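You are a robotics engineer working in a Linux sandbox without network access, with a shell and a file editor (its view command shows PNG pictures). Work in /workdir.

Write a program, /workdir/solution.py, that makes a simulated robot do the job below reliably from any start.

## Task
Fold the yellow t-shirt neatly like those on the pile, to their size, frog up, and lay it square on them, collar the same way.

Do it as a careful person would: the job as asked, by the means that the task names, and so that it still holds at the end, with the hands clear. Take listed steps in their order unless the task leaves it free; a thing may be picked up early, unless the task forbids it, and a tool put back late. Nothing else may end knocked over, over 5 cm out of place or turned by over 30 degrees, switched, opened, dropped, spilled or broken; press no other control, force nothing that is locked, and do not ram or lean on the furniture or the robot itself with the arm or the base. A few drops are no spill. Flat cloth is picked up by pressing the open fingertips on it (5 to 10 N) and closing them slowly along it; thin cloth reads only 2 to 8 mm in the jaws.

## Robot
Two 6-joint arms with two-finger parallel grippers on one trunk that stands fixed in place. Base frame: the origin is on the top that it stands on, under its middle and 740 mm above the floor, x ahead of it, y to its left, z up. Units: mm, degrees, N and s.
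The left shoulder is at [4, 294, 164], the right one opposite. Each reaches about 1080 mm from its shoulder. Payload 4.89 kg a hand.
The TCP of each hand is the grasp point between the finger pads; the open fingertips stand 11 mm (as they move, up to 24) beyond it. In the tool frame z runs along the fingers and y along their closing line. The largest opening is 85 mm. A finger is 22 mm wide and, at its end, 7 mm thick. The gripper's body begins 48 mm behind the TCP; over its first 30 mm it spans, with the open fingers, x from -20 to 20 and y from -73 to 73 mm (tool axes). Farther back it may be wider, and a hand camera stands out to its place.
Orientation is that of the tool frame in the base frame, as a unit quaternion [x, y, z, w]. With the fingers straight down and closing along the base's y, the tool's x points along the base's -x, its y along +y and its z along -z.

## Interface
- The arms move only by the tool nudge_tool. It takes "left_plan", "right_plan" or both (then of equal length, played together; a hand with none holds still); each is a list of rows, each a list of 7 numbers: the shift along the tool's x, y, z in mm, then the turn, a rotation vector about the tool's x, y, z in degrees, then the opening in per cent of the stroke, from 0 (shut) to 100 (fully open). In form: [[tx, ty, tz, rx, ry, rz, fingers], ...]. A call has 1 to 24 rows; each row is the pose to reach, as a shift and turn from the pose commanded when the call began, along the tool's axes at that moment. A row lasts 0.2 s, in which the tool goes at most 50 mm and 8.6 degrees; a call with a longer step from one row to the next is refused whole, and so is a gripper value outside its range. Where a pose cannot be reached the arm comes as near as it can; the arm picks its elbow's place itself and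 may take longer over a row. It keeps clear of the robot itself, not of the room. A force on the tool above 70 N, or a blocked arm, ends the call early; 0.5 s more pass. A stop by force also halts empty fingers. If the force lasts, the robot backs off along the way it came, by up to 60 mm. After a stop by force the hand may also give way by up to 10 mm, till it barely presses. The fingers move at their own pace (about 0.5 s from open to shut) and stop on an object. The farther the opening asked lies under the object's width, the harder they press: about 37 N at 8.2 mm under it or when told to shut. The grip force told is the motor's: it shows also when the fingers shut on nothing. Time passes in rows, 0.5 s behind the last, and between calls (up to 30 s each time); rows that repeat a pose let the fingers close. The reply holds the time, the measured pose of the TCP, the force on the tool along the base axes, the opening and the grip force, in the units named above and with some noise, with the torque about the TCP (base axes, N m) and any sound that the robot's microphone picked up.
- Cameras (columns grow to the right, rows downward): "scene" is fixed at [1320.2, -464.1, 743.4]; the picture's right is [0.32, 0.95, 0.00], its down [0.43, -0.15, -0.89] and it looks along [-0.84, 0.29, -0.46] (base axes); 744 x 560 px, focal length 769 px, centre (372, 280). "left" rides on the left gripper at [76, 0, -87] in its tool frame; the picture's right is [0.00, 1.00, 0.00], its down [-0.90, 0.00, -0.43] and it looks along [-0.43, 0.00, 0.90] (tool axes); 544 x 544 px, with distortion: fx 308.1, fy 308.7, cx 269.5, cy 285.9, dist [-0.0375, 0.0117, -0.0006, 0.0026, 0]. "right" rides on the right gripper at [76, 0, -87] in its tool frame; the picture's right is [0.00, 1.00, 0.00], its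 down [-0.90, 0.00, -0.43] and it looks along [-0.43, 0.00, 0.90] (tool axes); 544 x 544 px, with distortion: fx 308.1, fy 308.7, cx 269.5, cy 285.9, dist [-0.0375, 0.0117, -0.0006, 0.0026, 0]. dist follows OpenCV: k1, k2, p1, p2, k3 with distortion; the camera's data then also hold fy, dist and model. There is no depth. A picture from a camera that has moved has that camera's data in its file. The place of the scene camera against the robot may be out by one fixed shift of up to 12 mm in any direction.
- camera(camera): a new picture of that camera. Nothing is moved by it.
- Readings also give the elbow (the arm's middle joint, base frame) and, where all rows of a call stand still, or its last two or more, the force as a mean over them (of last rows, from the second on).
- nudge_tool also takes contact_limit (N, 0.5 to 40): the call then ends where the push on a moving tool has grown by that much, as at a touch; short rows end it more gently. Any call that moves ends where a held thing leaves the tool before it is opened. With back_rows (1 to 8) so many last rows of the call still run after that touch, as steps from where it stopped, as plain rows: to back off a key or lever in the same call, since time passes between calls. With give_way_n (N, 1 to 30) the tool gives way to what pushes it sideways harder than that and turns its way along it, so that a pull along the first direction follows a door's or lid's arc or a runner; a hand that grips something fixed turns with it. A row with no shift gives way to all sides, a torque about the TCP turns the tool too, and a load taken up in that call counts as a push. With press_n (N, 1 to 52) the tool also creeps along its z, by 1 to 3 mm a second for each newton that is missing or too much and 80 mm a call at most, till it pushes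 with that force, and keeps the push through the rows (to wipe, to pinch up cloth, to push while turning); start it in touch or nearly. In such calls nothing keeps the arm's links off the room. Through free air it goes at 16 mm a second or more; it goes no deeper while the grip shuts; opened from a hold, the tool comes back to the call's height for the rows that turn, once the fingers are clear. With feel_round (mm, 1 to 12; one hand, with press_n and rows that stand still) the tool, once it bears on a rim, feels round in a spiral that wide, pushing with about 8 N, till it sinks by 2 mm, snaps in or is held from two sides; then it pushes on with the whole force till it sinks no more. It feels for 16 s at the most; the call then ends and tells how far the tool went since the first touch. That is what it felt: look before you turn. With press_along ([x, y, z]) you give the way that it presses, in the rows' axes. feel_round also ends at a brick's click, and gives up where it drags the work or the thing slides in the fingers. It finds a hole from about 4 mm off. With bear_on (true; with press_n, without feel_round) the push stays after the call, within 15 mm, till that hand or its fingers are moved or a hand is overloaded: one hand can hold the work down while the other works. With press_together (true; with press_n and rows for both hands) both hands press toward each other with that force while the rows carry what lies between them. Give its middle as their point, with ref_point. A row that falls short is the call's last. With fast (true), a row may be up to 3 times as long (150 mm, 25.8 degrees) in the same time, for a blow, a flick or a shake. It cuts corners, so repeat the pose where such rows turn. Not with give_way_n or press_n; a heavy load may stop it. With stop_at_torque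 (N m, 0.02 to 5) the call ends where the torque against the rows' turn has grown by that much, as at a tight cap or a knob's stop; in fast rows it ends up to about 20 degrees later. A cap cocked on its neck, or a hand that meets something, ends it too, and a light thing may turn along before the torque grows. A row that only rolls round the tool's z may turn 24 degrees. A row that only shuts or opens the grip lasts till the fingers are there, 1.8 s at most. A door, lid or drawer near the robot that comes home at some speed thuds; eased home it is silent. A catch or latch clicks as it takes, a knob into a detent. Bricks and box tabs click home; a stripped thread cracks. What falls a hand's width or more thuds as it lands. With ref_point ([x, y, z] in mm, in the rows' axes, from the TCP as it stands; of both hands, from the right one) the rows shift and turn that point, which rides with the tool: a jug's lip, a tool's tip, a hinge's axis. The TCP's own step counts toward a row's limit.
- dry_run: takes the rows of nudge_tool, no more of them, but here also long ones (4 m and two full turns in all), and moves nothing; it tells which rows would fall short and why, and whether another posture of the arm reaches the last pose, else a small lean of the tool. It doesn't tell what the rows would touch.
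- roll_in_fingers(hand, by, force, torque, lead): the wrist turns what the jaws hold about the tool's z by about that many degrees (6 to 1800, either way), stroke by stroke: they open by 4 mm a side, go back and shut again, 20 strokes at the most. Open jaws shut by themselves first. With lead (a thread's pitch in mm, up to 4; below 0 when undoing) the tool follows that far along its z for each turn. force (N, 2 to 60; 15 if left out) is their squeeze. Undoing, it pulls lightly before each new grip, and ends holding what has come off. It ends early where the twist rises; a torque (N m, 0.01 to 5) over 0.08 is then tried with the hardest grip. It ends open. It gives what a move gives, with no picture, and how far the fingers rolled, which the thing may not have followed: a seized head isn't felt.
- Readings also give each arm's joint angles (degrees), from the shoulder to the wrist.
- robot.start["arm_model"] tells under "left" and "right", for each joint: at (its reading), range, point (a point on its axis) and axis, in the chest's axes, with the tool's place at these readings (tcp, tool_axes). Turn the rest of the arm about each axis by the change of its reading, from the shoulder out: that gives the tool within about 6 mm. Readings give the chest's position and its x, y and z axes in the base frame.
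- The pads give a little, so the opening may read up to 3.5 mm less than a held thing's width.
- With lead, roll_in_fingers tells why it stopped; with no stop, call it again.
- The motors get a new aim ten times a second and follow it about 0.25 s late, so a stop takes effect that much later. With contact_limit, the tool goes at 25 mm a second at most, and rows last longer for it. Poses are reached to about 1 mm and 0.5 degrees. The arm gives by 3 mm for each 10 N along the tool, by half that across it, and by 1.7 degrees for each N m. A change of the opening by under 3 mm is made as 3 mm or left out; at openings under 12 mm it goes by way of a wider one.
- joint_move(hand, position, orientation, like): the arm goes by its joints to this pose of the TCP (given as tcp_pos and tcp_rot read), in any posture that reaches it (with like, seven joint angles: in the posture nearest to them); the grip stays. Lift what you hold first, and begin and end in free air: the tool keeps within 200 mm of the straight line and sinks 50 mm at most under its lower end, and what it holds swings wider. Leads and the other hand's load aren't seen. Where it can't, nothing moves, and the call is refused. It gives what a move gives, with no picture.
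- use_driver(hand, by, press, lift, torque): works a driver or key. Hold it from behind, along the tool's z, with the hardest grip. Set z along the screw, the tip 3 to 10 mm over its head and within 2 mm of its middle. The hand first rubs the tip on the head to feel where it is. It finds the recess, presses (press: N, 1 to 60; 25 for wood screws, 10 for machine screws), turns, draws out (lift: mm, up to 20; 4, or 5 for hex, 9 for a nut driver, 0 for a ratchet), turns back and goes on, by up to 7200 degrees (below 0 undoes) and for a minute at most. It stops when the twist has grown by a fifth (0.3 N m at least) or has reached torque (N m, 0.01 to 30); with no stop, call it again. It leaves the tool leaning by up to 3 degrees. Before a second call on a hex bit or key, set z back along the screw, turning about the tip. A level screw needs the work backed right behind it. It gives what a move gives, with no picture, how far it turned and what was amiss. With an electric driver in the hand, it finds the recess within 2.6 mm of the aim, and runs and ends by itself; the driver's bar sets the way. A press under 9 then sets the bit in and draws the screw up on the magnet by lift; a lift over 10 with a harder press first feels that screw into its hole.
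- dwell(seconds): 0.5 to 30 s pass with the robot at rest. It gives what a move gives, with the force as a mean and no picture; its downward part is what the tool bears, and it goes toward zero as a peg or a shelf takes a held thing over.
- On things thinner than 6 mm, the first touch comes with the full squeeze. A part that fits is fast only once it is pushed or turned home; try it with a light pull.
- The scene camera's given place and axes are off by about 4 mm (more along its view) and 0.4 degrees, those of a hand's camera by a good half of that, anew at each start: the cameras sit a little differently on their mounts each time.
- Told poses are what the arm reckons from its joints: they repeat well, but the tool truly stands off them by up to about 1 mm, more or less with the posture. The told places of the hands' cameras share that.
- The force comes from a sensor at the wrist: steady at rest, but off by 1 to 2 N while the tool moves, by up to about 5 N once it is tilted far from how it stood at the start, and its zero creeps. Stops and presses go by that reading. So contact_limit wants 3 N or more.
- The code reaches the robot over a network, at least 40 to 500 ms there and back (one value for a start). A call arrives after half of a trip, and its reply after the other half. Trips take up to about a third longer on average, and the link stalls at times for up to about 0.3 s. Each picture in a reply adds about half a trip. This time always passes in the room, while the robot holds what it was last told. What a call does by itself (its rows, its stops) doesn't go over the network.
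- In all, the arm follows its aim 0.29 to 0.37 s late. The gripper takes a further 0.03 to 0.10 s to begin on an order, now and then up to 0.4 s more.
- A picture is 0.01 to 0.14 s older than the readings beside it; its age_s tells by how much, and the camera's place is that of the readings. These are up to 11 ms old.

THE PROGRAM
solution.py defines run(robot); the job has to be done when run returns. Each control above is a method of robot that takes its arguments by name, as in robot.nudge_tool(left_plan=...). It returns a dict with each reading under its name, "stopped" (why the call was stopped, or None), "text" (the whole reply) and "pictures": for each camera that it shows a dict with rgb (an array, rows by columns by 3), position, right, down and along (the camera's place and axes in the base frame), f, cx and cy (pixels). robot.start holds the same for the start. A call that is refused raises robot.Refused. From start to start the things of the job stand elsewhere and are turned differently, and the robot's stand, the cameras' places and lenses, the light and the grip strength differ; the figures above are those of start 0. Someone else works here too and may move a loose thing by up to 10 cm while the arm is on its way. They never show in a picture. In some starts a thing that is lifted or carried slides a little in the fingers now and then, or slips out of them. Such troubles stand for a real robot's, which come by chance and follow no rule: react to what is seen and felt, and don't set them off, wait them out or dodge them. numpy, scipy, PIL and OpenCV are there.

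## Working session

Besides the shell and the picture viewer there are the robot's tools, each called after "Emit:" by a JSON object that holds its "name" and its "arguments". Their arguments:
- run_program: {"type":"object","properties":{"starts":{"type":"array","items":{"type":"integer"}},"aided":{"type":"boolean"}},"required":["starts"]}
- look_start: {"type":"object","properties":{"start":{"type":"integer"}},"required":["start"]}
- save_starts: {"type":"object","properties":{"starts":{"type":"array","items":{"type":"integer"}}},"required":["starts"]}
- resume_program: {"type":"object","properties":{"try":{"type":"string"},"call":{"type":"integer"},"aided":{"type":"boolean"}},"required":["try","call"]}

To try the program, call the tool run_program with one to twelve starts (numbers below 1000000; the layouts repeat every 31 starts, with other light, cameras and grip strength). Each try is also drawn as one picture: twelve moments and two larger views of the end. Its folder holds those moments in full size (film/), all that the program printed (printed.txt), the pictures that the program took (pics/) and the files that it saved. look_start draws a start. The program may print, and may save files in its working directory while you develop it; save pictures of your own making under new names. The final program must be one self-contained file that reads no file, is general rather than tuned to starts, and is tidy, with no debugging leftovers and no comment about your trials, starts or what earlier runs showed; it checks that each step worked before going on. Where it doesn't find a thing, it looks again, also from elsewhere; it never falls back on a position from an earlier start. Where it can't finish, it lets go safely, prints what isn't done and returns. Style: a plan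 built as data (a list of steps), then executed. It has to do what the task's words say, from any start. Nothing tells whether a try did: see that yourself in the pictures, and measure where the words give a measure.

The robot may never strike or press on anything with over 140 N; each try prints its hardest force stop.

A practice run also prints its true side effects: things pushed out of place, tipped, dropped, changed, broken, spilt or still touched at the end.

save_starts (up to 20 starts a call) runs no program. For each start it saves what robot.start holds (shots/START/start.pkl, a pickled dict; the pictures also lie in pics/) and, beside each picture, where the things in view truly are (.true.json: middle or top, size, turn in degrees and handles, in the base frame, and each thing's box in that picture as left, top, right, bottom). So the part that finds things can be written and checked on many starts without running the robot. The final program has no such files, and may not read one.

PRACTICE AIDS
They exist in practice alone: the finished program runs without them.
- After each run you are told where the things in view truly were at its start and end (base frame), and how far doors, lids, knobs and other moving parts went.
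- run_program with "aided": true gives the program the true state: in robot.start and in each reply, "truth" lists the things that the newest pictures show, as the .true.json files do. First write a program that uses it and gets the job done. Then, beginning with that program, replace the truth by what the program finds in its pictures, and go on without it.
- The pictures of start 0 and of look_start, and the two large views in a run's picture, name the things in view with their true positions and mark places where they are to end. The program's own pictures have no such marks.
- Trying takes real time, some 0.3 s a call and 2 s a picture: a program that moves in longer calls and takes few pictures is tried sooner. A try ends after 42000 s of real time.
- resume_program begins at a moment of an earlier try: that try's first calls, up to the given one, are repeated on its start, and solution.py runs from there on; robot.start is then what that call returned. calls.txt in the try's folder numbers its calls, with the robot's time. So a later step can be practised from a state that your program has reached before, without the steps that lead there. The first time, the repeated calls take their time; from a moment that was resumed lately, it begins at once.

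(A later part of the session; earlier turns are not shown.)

```bash
cd /workdir && for f in runs/007_*; do echo == $f; grep -A2 "press_n" $f/log.txt | cut -c1-150 | grep -v "^--" | head -24; done | head -120; f=$(ls -d runs/007_*|head -1); grep -n -B8 -A8 "press_n" $f/solution.py | head -70
```

```text
== runs/007_start0
#8 t=10.9 (+1.1) real=43 rows=2 {'press_n': 7.0} 
      left tip [306.5 -17.6   9.4] yaw -31 lean [0.1 0.1] F [0.1, -0.5, 0.4] w 37.6 gf 0.0
#9 t=27.0 (+16.1) real=527 rows=4  
#16 t=44.7 (+1.1) real=31 rows=2 {'press_n': 7.0} 
      left tip [482.3  36.    8.4] yaw 81 lean [-0.1  0.2] F [0.0, 0.2, 0.3] w 38.0 gf 0.1
      right tip [ 388.6 -322.8    7.3] yaw 81 lean [ 0.2 -0. ] F [-0.9, -0.5, -0.1] w 38.4 gf 0.1
== runs/007_start1
#11 t=19.3 (+4.1) real=175 rows=7 {'press_n': 7.0} 
      right tip [285.2 -34.    2.6] yaw -56 lean [-0.  -0.5] F [-1.2, 1.4, 5.9] w 4.0 gf 43.7
#12 t=23.6 (+4.3) real=219 rows=16  
#18 t=51.8 (+13.9) real=496 rows=7 {'press_n': 7.0} 
      left tip [395.5 264.    2.5] yaw 90 lean [-0.2  0.2] F [0.8, -1.1, 7.1] w 4.4 gf 26.3
      right tip [ 370.9 -128.6    1.5] yaw -79 lean [-0.2  0.1] F [0.3, 1.2, 6.0] w 2.4 gf 38.6
#27 t=80.9 (+8.5) real=226 rows=7 {'press_n': 7.0} 
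      left tip [374.5 107.2   2.4] yaw -86 lean [-0.   0.2] F [0.3, -0.6, 7.1] w 3.2 gf 43.4
      right tip [ 395.1 -166.9    2.5] yaw -85 lean [ 0.  -0.3] F [-0.2, 1.0, 8.1] w 3.2 gf 43.8
#35 t=104.6 (+3.8) real=126 rows=7 {'press_n': 7.0} 
      left tip [605.5 212.5   2.4] yaw 89 lean [0.1 0.2] F [0.2, -2.0, 6.7] w 4.8 gf 30.1
      right tip [604.2 -66.7   3.3] yaw 90 lean [-0.4  0.1] F [0.5, -0.9, 8.1] w 4.4 gf 44.2
#43 t=128.2 (+3.4) real=81 rows=7 {'press_n': 7.0} 
      left tip [595.9 207.9   4.7] yaw -87 lean [-0.2  0.1] F [-0.1, 1.8, 6.8] w 3.6 gf 43.7
      right tip [607.9 -69.5   4.3] yaw -88 lean [-0.3 -0. ] F [-0.5, 1.4, 8.0] w 4.4 gf 43.4
== runs/007_start10
#8 t=11.2 (+2.2) real=115 rows=2 {'press_n': 7.0} 
      left tip [295.5  15.    5. ] yaw -37 lean [-0.2  0.1] F [-0.3, 0.7, 5.1] w 4.5 gf 35.5
#9 t=15.3 (+4.1) real=178 rows=16  
#15 t=35.0 (+5.8) real=208 rows=2 {'press_n': 7.0} 
      left tip [466.8  50.3   2.1] yaw 75 lean [-0.1 -0.1] F [-0.6, 0.6, 6.2] w 0.0 gf 32.6
      right tip [ 381.9 -305.4    4.5] yaw 82 lean [-0.2  0. ] F [-0.6, -0.4, 7.0] w 7.2 gf 4.7
#21 t=47.8 (+1.7) real=57 rows=2 {'press_n': 7.0} 
      left tip [488.4  45.8   3.6] yaw 61 lean [-0.  -0.2] F [-0.1, -0.1, 0.4] w 0.0 gf 30.9
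      right tip [ 391.7 -316.7    7.1] yaw 83 lean [-0.2  0.1] F [-0.9, 0.1, 5.7] w 3.2 gf 39.6
#27 t=60.8 (+2.3) real=75 rows=2 {'press_n': 7.0} 
      left tip [499.1  39.9   2.7] yaw 55 lean [0.  0.2] F [0.2, -0.6, 6.5] w 0.0 gf 32.4
      right tip [ 395.6 -321.2    6.2] yaw 88 lean [-0.1 -0.1] F [-1.2, -0.3, 6.8] w 2.9 gf 39.8
#33 t=74.1 (+2.6) real=104 rows=2 {'press_n': 7.0} 
      left tip [516.5  28.1   3.6] yaw 53 lean [-0.1 -0.1] F [-1.2, 0.7, 7.3] w 0.0 gf 28.7
      right tip [ 390.9 -323.6    4.6] yaw 78 lean [-0.2 -0.1] F [-1.6, -0.6, 7.5] w 2.4 gf 40.2
== runs/007_start15
#8 t=9.7 (+1.2) real=45 rows=2 {'press_n': 7.0} 
      right tip [328.8  36.    9.7] yaw -35 lean [0.  0.1] F [-0.4, 0.0, 0.2] w 38.0 gf 0.1
#9 t=21.2 (+11.5) real=402 rows=4  
#16 t=38.7 (+1.1) real=27 rows=2 {'press_n': 7.0} 
      left tip [397.1 305.3   7.5] yaw -81 lean [0.1 0.1] F [-0.2, -0.2, 0.5] w 38.3 gf 0.0
      right tip [547.8 -41.1   7.2] yaw -68 lean [-0. -0.] F [-0.4, -0.1, 0.6] w 38.0 gf 0.2
#30 t=72.0 (+1.1) real=33 rows=2 {'press_n': 7.0} 
      left tip [608.  284.3   3.1] yaw 60 lean [ 0.1 -0.1] F [-0.7, 0.1, 1.4] w 38.3 gf 0.3
      right tip [334.6 251.4   1.7] yaw 37 lean [0.1 0.1] F [-1.1, -0.6, 3.9] w 31.9 gf 0.1
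== runs/007_start18
#8 t=16.1 (+4.4) real=216 rows=7 {'press_n': 7.0} 
      right tip [348.4 -51.4   4.3] yaw -62 lean [-0.2 -0.1] F [1.3, -0.3, 5.6] w 4.8 gf 29.8
#9 t=20.6 (+4.5) real=197 rows=16  
#15 t=44.5 (+9.9) real=417 rows=7 {'press_n': 7.0} 
      left tip [354.4   1.3   2.1] yaw -67 lean [-0.1  0.2] F [-1.0, 1.1, 7.3] w 6.4 gf 4.8
      right tip [ 432.3 -310.6    4.4] yaw -66 lean [-0.1 -0.1] F [-1.0, 0.0, 6.9] w 6.4 gf 15.1
#24 t=70.0 (+4.2) real=115 rows=7 {'press_n': 7.0} 
      left tip [326.   66.2   2.6] yaw -83 lean [0.2 0.2] F [-0.7, 0.2, 5.7] w 3.2 gf 18.5
      right tip [ 361.9 -202.4    2.3] yaw -83 lean [-0.2  0.3] F [0.1, 0.7, 6.8] w 3.2 gf 29.8
#34 t=98.0 (+6.1) real=151 rows=7 {'press_n': 7.0} 
      left tip [460.6 165.2   4.2] yaw -75 lean [-0.3  0. ] F [-1.2, 1.1, 6.3] w 5.6 gf 20.3
      right tip [201.7 128.5   2.4] yaw -91 lean [0.1 0.1] F [0.3, 0.6, 6.6] w 3.6 gf 19.4
== runs/007_start21
#8 t=17.0 (+6.1) real=306 rows=2 {'press_n': 7.0} 
      right tip [360.7  34.3   4.5] yaw -53 lean [-0.1 -0.1] F [-0.8, -1.1, 7.5] w 5.6 gf 7.0
#9 t=21.3 (+4.3) real=169 rows=16  
#15 t=37.7 (+2.5) real=74 rows=2 {'press_n': 7.0} 
      left tip [396.  288.7   3.1] yaw -80 lean [-0.1 -0.2] F [-0.3, 0.0, 6.6] w 3.2 gf 41.0
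      right tip [ 330.2 -114.5    2.1] yaw 77 lean [-0.1 -0.1] F [-1.7, -0.6, 6.7] w 0.0 gf 31.6
#21 t=52.0 (+2.7) real=78 rows=2 {'press_n': 7.0} 
      left tip [390.7 285.5   6.4] yaw 90 lean [-0.1  0.2] F [-0.7, 0.1, 6.1] w 2.8 gf 40.6
      right tip [ 312.7 -109.8    1.7] yaw 73 lean [0.1 0.1] F [-0.5, 0.9, 4.9] w 0.0 gf 33.6
#27 t=66.5 (+2.9) real=103 rows=2 {'press_n': 7.0} 
      left tip [401.3 287.2   4.7] yaw -88 lean [-0.2 -0.1] F [-0.7, 0.1, 7.1] w 3.2 gf 41.1
      right tip [ 288.6 -105.3    1.9] yaw 66 lean [-0.1  0.1] F [-1.8, -1.3, 9.0] w 0.0 gf 31.0
#33 t=81.4 (+3.2) real=113 rows=2 {'press_n': 7.0} 
      left tip [417.5 289.2   5. ] yaw 83 lean [0.  0.2] F [-0.9, 0.1, 7.3] w 3.2 gf 41.1
      right tip [265.5 -93.7   1.7] yaw 60 lean [-0.1 -0.1] F [-1.0, -1.1, 6.6] w 0.0 gf 28.8
== runs/007_start22
#8 t=9.6 (+1.1) real=43 rows=2 {'press_n': 7.0} 
      right tip [332.   64.4   8.8] yaw -27 lean [-0. -0.] F [0.1, -0.5, 0.8] w 37.6 gf 0.0
#9 t=20.9 (+11.3) real=436 rows=4  
#16 t=39.5 (+1.1) real=32 rows=2 {'press_n': 7.0} 
      left tip [260.3  72.    2.5] yaw 12 lean [-0.2 -0. ] F [0.0, -0.6, 0.3] w 38.4 gf 0.1
      right tip [456.7 -52.6   4.7] yaw 102 lean [ 0.1 -0.1] F [-1.4, -0.3, 5.1] w 38.4 gf 0.9
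#29 t=72.0 (+1.1) real=24 rows=2 {'press_n': 7.0} 
      left tip [337.9 139.2   7.9] yaw -5 lean [ 0.2 -0. ] F [-0.7, -0.6, -0.2] w 37.6 gf 0.0
      right tip [629.8 -72.7   7.2] yaw -33 lean [-0.1  0.1] F [0.1, -0.4, 0.6] w 37.6 gf 0.1
#39 t=107.3 (+1.1) real=19 rows=2 {'press_n': 7.0} 
      left tip [313.5  88.6   3.1] yaw -37 lean [0.  0.1] F [-0.5, -0.4, 0.2] w 37.6 gf 0.0
      right tip [ 349.1 -179.1    2.8] yaw 53 lean [-0.1  0.1] F [-0.6, -0.5, 0.7] w 38.4 gf 0.0
#49 t=135.6 (+1.1) real=31 rows=2 {'press_n': 7.0} 
      left tip [603.6 -74.7   2.5] yaw 88 lean [-0.2 -0.1] F [-0.2, 0.0, 3.7] w 36.0 gf 0.2
      right tip [371.7 -78.6   6.1] yaw 82 lean [-0.  -0.2] F [-0.6, -0.7, 3.1] w 37.6 gf 0.1
== runs/007_start26
#8 t=11.7 (+3.9) real=152 rows=7 {'press_n': 7.0} 
      right tip [ 344.2 -178.6    2. ] yaw -53 lean [-0.1  0.2] F [1.2, 0.5, 2.3] w 3.6 gf 34.1
#9 t=15.6 (+3.9) real=144 rows=16  
#15 t=40.2 (+12.1) real=360 rows=7 {'press_n': 7.0} 
      left tip [389.7  20.1   2.6] yaw -73 lean [-0.3 -0. ] F [-0.2, 0.1, 6.2] w 2.4 gf 26.7
      right tip [ 390.7 -411.5    4.1] yaw 75 lean [2.5 9.6] F [0.1, 0.8, 1.5] w 3.6 gf 27.6
#23 t=67.7 (+12.1) real=425 rows=7 {'press_n': 7.0} 
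      left tip [302.1 -59.3   2.2] yaw -12 lean [-0.1  0. ] F [-2.1, 1.2, 7.3] w 0.0 gf 3.9
      right tip [ 553.9 -361.3    1.2] yaw -69 lean [-1.5  4.7] F [-2.6, 1.9, 6.3] w 2.4 gf 15.2
#29 t=82.6 (+4.7) real=145 rows=7 {'press_n': 7.0} 
      left tip [519.   97.1   1.6] yaw 69 lean [-0.2  0. ] F [0.1, -0.6, 6.8] w 4.0 gf 43.8
      right tip [ 387.5 -359.7    2.8] yaw 48 lean [-0.3  0. ] F [0.6, -1.1, 4.6] w 3.2 gf 44.1
#37 t=112.5 (+13.7) real=335 rows=7 {'press_n': 7.0} 
      left tip [330.4 -93.7   2.4] yaw 5 lean [-0.2 -0. ] F [0.3, 0.5, 5.4] w 0.0 gf 0.0
      right tip [ 537.4 -367.     1.2] yaw -61 lean [-2.4  4.3] F [-0.6, 1.0, 8.3] w 3.6 gf 43.3
== runs/007_start27
#8 t=13.7 (+2.7) real=110 rows=2 {'press_n': 7.0} 
      left tip [358.8  39.3   4.2] yaw -63 lean [-0.2  0.1] F [-0.2, 0.8, 7.0] w 3.1 gf 40.1
#9 t=17.8 (+4.1) real=160 rows=15  
== runs/007_start3
#8 t=12.8 (+3.3) real=134 rows=2 {'press_n': 7.0} 
      right tip [ 377.6 -240.7    4.7] yaw -61 lean [-0.   0.2] F [-0.8, -0.3, 6.6] w 2.0 gf 42.7
#9 t=17.5 (+4.7) real=151 rows=18  
#15 t=34.7 (+3.3) real=96 rows=2 {'press_n': 7.0} 
      left tip [336.8 149.4   1.5] yaw -59 lean [-0.1  0.2] F [-1.3, 0.0, 6.6] w 0.0 gf 33.4
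600-
601-    def pinch(self, hands):
602-        def rows(shares, creep):
603-            ways = [self.arms.pose[hand] for hand in hands]
604-            return {hand: np.array([replace(way, tip=way.tip + at(direction(way.yaw), 0) * creep * (k + 1), opening=way.opening * share).vector()
605-                                    for k, share in enumerate(shares)]) for hand, way in zip(hands, ways)}
606-        mode = self.variant % 3
607-        if mode == 0:
608:            self.arms.send(rows([1, 1], 0), press_n=PRESS)
609-            self.arms.send(rows([0.75, 0.5, 0.25, 0], 0.4))
610-        elif mode == 1:
611:            self.arms.send(rows([1, 1, 1, 0.75, 0.5, 0.25, 0], 0.4), press_n=PRESS)
612-        else:
613:            self.arms.send(rows([1, 0], 0), press_n=PRESS)
614-
615-    def let_go(self):
616-        ways = {hand: self.arms.pose[hand] for hand in HANDS}
617-        low = {hand: replace(way, tip=at(way.tip, min(way.tip[2], 80)), slack=45) if way.opening < 10 else way for hand, way in ways.items()}
618-        self.arms.move({hand: [way, replace(way, opening=60), replace(way, tip=at(way.tip, max(way.tip[2], 130)), opening=60)]
619-                        for hand, way in low.items()})
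620-
621-    @staticmethod
```

```bash
cd /workdir && sed -n 328,340p runs/018_start62/solution.py; grep -n "quick" runs/018_start62/solution.py; python3 - <<'E'
import re,glob
for d in sorted(glob.glob('runs/013_*')+glob.glob('runs/011_*')+glob.glob('runs/018_*')):
    try: L=open(d+'/log.txt').read().split('\n')
    except: continue
    name=''; out=[]
    for i,l in enumerate(L):
        if l.startswith(('MOVE','STEP')): name=l[5:22]
        if 'press_n' in l and name.startswith(('fold','turn the')):
            j=i+1; a=[]
            while j<len(L) and L[j].startswith('   '): a.append(re.search(r'w (\S+) gf (\S+)',L[j]).groups()); j+=1
            if j>=len(L) or not L[j]: continue
            k=j+1; b=[]
            while L[k].startswith('   '): b.append(re.search(r'w (\S+) gf (\S+)',L[k]).groups()); k+=1
            f=lambda s:'%s'%re.search(r'\(\+(\S+)\) real=(\d+)',s)[1]
            out.append(f(l)+' '+' '.join('%s,%s'%x for x in a))
    print(d[5:],' | '.join(out))
E
```

```text
            left = left[played:]
        return stopped

    def pinch(self, hands, force, waits=3, quick=False):
        """Presses the open fingers on the cloth and shuts them in place."""
        rows = {}
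        for hand in hands:
            way = self.pose[hand]
            axes = tool_axes(way.yaw, way.lean)[0]
            shut = replace(way, tip=way.tip + (not quick) * (tcp_offset(axes, way.opening) - tcp_offset(axes, 0.0)), opening=0.0)
            rows[hand] = np.array([way.vector()] * waits + [shut.vector()])
        self.send(rows, press_n=force)

331:    def pinch(self, hands, force, waits=3, quick=False):
337:            shut = replace(way, tip=way.tip + (not quick) * (tcp_offset(axes, way.opening) - tcp_offset(axes, 0.0)), opening=0.0)
735:    variant = dict(sweep=True, stroke=0, quick=False, opening=56.0)
1076:        quick = self.variant['quick']
1079:                           force=10.0, waits=3 + 3 * quick, quick=quick)
1226:    Job.variant=dict(sweep=k%2==0,stroke=k%3,quick=(k//2)%2==1,opening=(56.,62.)[k//6])
011_start27 
013_start31 2.3 2.0,44.1 6.3,15.5 | 1.8 5.0,12.8 3.3,10.9 | 2.3 2.3,44.2 4.3,7.2 | 2.4 8.2,43.6 7.3,19.5
013_start32 
013_start33 
013_start34 2.2 4.1,7.2 1.7,42.1 | 2.2 5.1,6.1 2.4,5.8 | 2.2 5.1,10.0 3.7,6.5 | 2.3 2.4,35.0 6.5,21.8
013_start38 2.3 6.7,10.0 3.2,7.0 | 1.6 3.5,32.9 1.9,33.1 | 2.3 1.9,33.1 5.6,6.7 | 2.2 6.4,17.2 0.0,23.5 | 2.5 7.2,30.1 3.5,32.7
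013_start40 2.4 6.1,26.2 3.4,10.4 | 2.4 7.6,13.3 2.7,6.6 | 2.2 5.3,5.7 1.9,34.7 | 2.5 4.9,27.1 3.4,34.8
013_start44 
013_start48 2.3 4.1,30.6 4.3,31.6 | 2.3 4.3,30.9 2.4,30.4 | 2.4 3.5,31.0 1.9,31.0 | 2.5 5.7,22.0 3.2,30.3
013_start51 2.3 4.8,10.1 3.6,6.4
013_start53 2.1 3.2,3.0 4.3,9.9 | 2.1 4.0,7.2 5.0,8.3 | 2.1 6.5,9.9 4.7,7.6 | 2.1 6.8,17.6 1.4,30.3
013_start57 2.4 4.3,34.9 2.9,34.2 | 2.3 4.3,34.6 | 2.3 2.9,34.5 | 2.4 4.1,34.6 | 2.3 0.5,34.9 3.1,13.8 | 2.3 3.6,7.5 1.9,35.6
013_start61 
018_start62 2.6 4.4,41.8 3.2,42.3 | 6.4 2.1,41.7 3.7,10.7 | 2.8 2.1,42.1 3.7,41.5 | 3.3 7.1,37.1 9.7,41.4
018_start63 
018_start64 
018_start65 6.6 4.1,11.4 4.1,41.1 | 6.6 4.1,6.2 4.1,40.7 | 6.6 3.7,10.2 2.2,5.8 | 3.4 8.9,34.6 8.5,34.5
018_start69 6.6 4.3,38.7 4.3,6.6 | 2.0 3.9,38.6 3.1,38.6 | 6.6 3.5,9.2 0.0,30.6 | 2.4 3.1,38.4 1.6,38.7 | 3.1 11.7,12.5 20.7,7.0
018_start71 
018_start75 2.7 3.1,34.9 4.8,34.9 | 6.4 6.0,11.3 4.0,11.5 | 6.3 4.0,6.2 2.9,6.6 | 3.6 8.4,34.7 8.4,24.4
018_start78 
018_start82 6.4 4.3,5.4 4.9,9.0 | 3.0 5.2,36.8 2.3,36.7 | 6.4 3.2,5.4 3.2,12.1 | 3.2 8.1,22.5 8.4,21.7
018_start84 
018_start88 
018_start91 
```

```bash
cd /workdir && python3 dev/seq.py 6 runs/020_start124:4 runs/020_start127:3:9 runs/020_start130:2:8 runs/020_start146:3:9 runs/020_start128:3:9 runs/020_start136:4:10
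```

```text
(no output)
```

View /workdir/view/a.png

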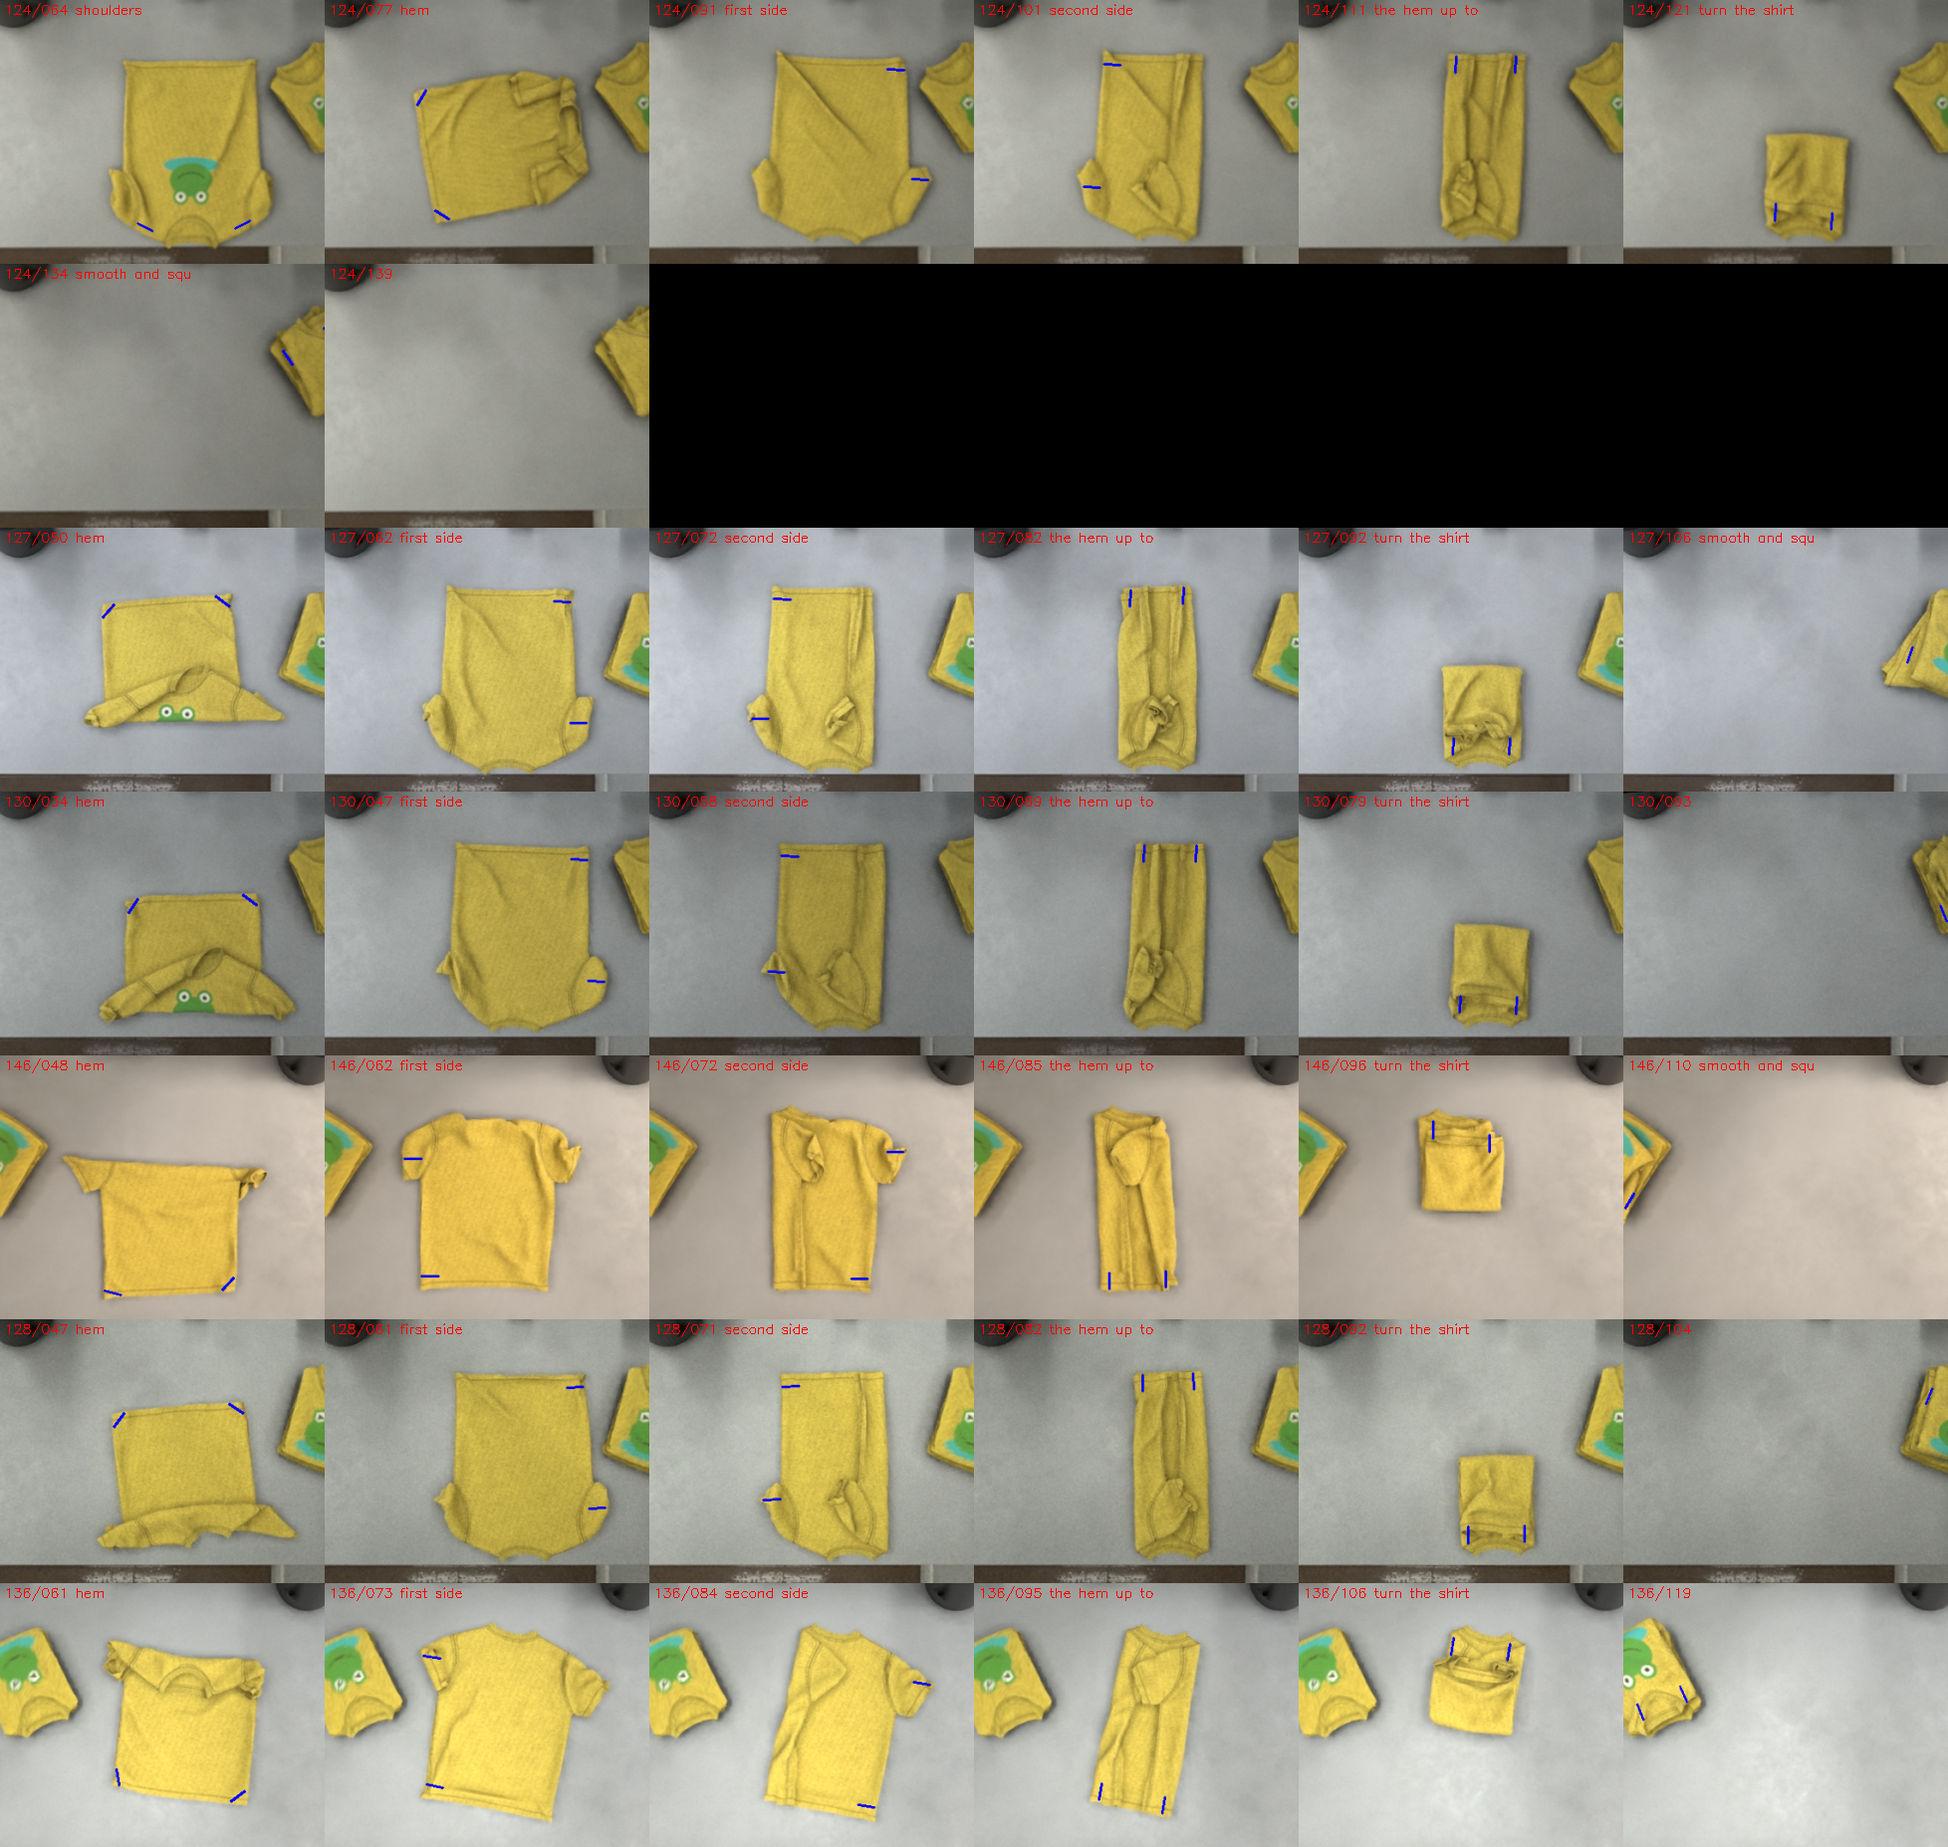

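```bash
cd /workdir && python3 dev/seq.py 6 runs/020_start150:1:7 runs/020_start131:1:10 runs/020_start133:1:10 runs/020_start140:1:12; sed -n '/MOVE ends/,$p' runs/020_start150/log.txt | cut -c1-170 | head -70
```

```text
MOVE ends
place [ 340. -130.] 0.0
take 1 room 8 {'right': (array([ 446.7, -452.7]), -95), 'left': (array([433.4, -74.1]), 82)}
#16 t=37.3 (+7.9) real=34 rows=15  
      left tip [433.3 -74.3   7.1] yaw 81 lean [ 0.1 -0.2] F [0.0, 0.0, 0.2] w 32.4 gf 0.1
      right tip [ 446.6 -452.4    6.7] yaw -95 lean [-0.  -0.2] F [0.0, 0.8, 1.3] w 32.1 gf 0.2
#17 t=39.6 (+2.3) real=99 rows=4 {'press_n': 7.0} 
      left tip [434.8 -74.6   2.7] yaw 81 lean [-0.1  0.2] F [0.2, 0.2, 7.4] w 9.2 gf 1.3
      right tip [ 447.4 -452.5    4.9] yaw -95 lean [-0.5 -0.1] F [0.4, 0.3, 7.8] w 11.6 gf 4.6
#18 t=45.5 (+5.9) real=280 rows=1  
      left tip [434.8 -74.4   2.6] yaw 81 lean [-0.2  0. ] F [1.0, 0.3, 7.0] w 1.9 gf 11.7
      right tip [ 447.3 -452.2    5.2] yaw -95 lean [-0.3  0.2] F [0.6, 0.7, 6.2] w 6.8 gf 19.9
#19 t=48.0 (+2.5) real=164 rows=7  
      left tip [343.1 -34.9 229. ] yaw 81 lean [-0.2  0. ] F [0.2, 0.3, -0.7] w 1.9 gf 11.7
      right tip [ 348.9 -411.3  229.3] yaw -96 lean [-0.1 -0.2] F [0.7, 1.2, -0.4] w 6.5 gf 19.4
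#20 t=50.3 (+2.3) real=152 rows=7  
      left tip [134.   58.1 365.8] yaw 78 lean [ -0.3 -26.9] F [-1.3, 0.1, 0.5] w 1.1 gf 9.5
      right tip [ 126.2 -318.3  364.3] yaw -98 lean [ 8.7 18.1] F [0.1, 2.1, -0.3] w 6.5 gf 18.8
setback a pinch came up empty
#21 t=53.7 (+3.4) real=131 rows=12  
      left tip [134.2  57.9 154.8] yaw 78 lean [ -0.1 -17.9] F [-1.0, 0.5, 0.0] w 50.0 gf 0.0
      right tip [ 126.5 -318.5  163.2] yaw -98 lean [17.7 35.9] F [0.4, 1.8, -1.6] w 50.5 gf 0.1
#22 t=57.9 (+4.2) real=75 rows=16  
      left tip [401.4 270.3 398. ] yaw -0 lean [11.9 -0. ] F [-0.4, 0.1, -0.8] w 85.3 gf 0.1
      right tip [ 491.8 -149.7  543.2] yaw -0 lean [11.8 -0. ] F [-0.8, 1.3, -0.1] w 82.9 gf 0.0
#23 pic left {"centre": [126.0, -166.0, 20.0], "corners": [[78.0, -326.0, 6.0], [152.0, -350.0, 13.0], [134.0, 64.0, 2.0], [115.0, 52.0, 1.0]], "top_z": 59.0, "own_corner
#24 pic right {"centre": [126.0, -166.0, 20.0], "corners": [[78.0, -326.0, 6.0], [152.0, -350.0, 13.0], [134.0, 64.0, 2.0], [115.0, 52.0, 1.0]], "top_z": 59.0, "own_corne
#25 t=61.1 (+3.2) real=24 rows=6  
      left tip [401.3 270.1 398. ] yaw 0 lean [11.9 -0.1] F [-0.8, -0.2, -0.7] w 85.3 gf 0.1
      right tip [ 330.6 -155.6  357.3] yaw -0 lean [11.9 -0. ] F [-1.2, 1.7, 0.7] w 82.9 gf 0.2
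#26 pic right {"centre": [126.0, -166.0, 20.0], "corners": [[78.0, -326.0, 6.0], [152.0, -350.0, 13.0], [134.0, 64.0, 2.0], [115.0, 52.0, 1.0]], "top_z": 59.0, "own_corne
STEP spread the shirt face down
body None off inf hem None ends (array([ 138., -356.]), array([124.,  58.])) face up False
MOVE one
place [ 405. -230.] -85.0
take 1 room -13 {'right': (array([ 126.3, -344.4]), -84)}
setback the arms have no room for a move
#27 t=65.9 (+4.8) real=13 rows=4  
      left tip [402.2 270.3 397.5] yaw -0 lean [ 8.9 -0. ] F [-0.6, 0.2, -1.0] w 85.3 gf 0.0
      right tip [ 330.7 -155.5  357. ] yaw -0 lean [8.9 0.1] F [-0.2, 1.3, 0.4] w 82.9 gf 0.0
#28 t=68.1 (+2.2) real=27 rows=6  
      left tip [401.8 269.4 397.7] yaw -0 lean [12.   0.2] F [-0.4, 0.5, -1.0] w 85.3 gf 0.0
      right tip [ 491.6 -149.9  542.9] yaw -0 lean [11.8 -0.3] F [-1.2, 1.0, -0.7] w 82.9 gf 0.0
#29 pic left {"centre": [126.0, -166.0, 20.0], "corners": [[78.0, -326.0, 6.0], [152.0, -350.0, 13.0], [134.0, 64.0, 2.0], [115.0, 52.0, 1.0]], "top_z": 59.0, "own_corner
#30 pic right {"centre": [126.0, -166.0, 20.0], "corners": [[78.0, -326.0, 6.0], [152.0, -350.0, 13.0], [134.0, 64.0, 2.0], [115.0, 52.0, 1.0]], "top_z": 59.0, "own_corne
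#31 t=71.2 (+3.1) real=20 rows=6  
      left tip [401.9 269.6 397.6] yaw -0 lean [12.2  0.3] F [-0.5, 0.2, -1.2] w 85.3 gf 0.0
      right tip [ 331.2 -157.   357.4] yaw -0 lean [11.9 -0.1] F [0.0, 1.7, -0.1] w 82.9 gf 0.1
#32 pic right {"centre": [126.0, -166.0, 20.0], "corners": [[78.0, -326.0, 6.0], [152.0, -350.0, 13.0], [134.0, 64.0, 2.0], [115.0, 52.0, 1.0]], "top_z": 59.0, "own_corne
STEP spread the shirt face down
body None off inf hem None ends (array([ 138., -356.]), array([126.,  58.])) face up False
MOVE one
place [ 405. -230.] -85.0
take 1 room -11 {'right': (array([ 128. , -343.3]), -84)}
#33 t=78.5 (+7.3) real=37 rows=19   right hand out of reach, approached as far as the arm can: row 17 (row 17: the arm would meet the robot's body; short by 7.0 mm and 2.
      left tip [400.4 420.2 269.6] yaw 0 lean [-8.9 -9. ] F [0.2, 0.4, 1.4] w 85.3 gf 0.0
      right tip [ 131.2 -340.2   82.7] yaw -83 lean [-3.7 45. ] F [1.6, 2.0, -0.3] w 32.4 gf 0.1
#34 t=79.6 (+1.1) real=4 rows=2   right hand out of reach, approached as far as the arm can: row 1 (row 1: the arm would meet the robot's body; short by 33.0 mm and 3.0 d
      left tip [399.9 420.9 269.8] yaw -0 lean [-9.  -8.9] F [0.2, 0.3, 0.8] w 85.3 gf 0.0
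      right tip [ 131.2 -340.1   82.8] yaw -83 lean [-3.6 44.9] F [1.6, 2.0, 0.0] w 32.4 gf 0.1
#35 t=80.8 (+1.2) real=4 rows=2   right hand out of reach, approached as far as the arm can: row 1 (row 1: the arm would meet the robot's body; short by 33.0 mm and 1.0 d
      left tip [399.7 419.6 269.6] yaw -0 lean [-9.  -8.9] F [-0.2, 0.5, 0.8] w 85.3 gf 0.1
      right tip [ 131.2 -340.1   82.8] yaw -83 lean [-3.6 44.9] F [1.6, 1.9, -0.2] w 32.4 gf 0.0
setback the right hand fell short
#36 t=83.5 (+2.7) real=21 rows=8  stopped in row 8 (right hand): the arm was blocked (arm near the robot's body); the commanded pose is now the measured one
      left tip [399.9 419.6 270.9] yaw -0 lean [ -4.  -12.3] F [-0.3, 0.8, 0.7] w 85.3 gf 0.1
      right tip [ 131.8 -340.3  142.3] yaw -83 lean [15.6 41.5] F [-0.3, 2.1, -0.6] w 50.5 gf 0.1
#37 t=87.1 (+3.6) real=34 rows=13  
      left tip [402.  270.  397.9] yaw -0 lean [11.8 -0. ] F [-0.4, 0.8, -0.8] w 85.3 gf 0.0
      right tip [ 490.2 -149.   543.3] yaw 0 lean [11.9  0. ] F [-0.7, 0.8, -0.1] w 85.3 gf 0.1
```

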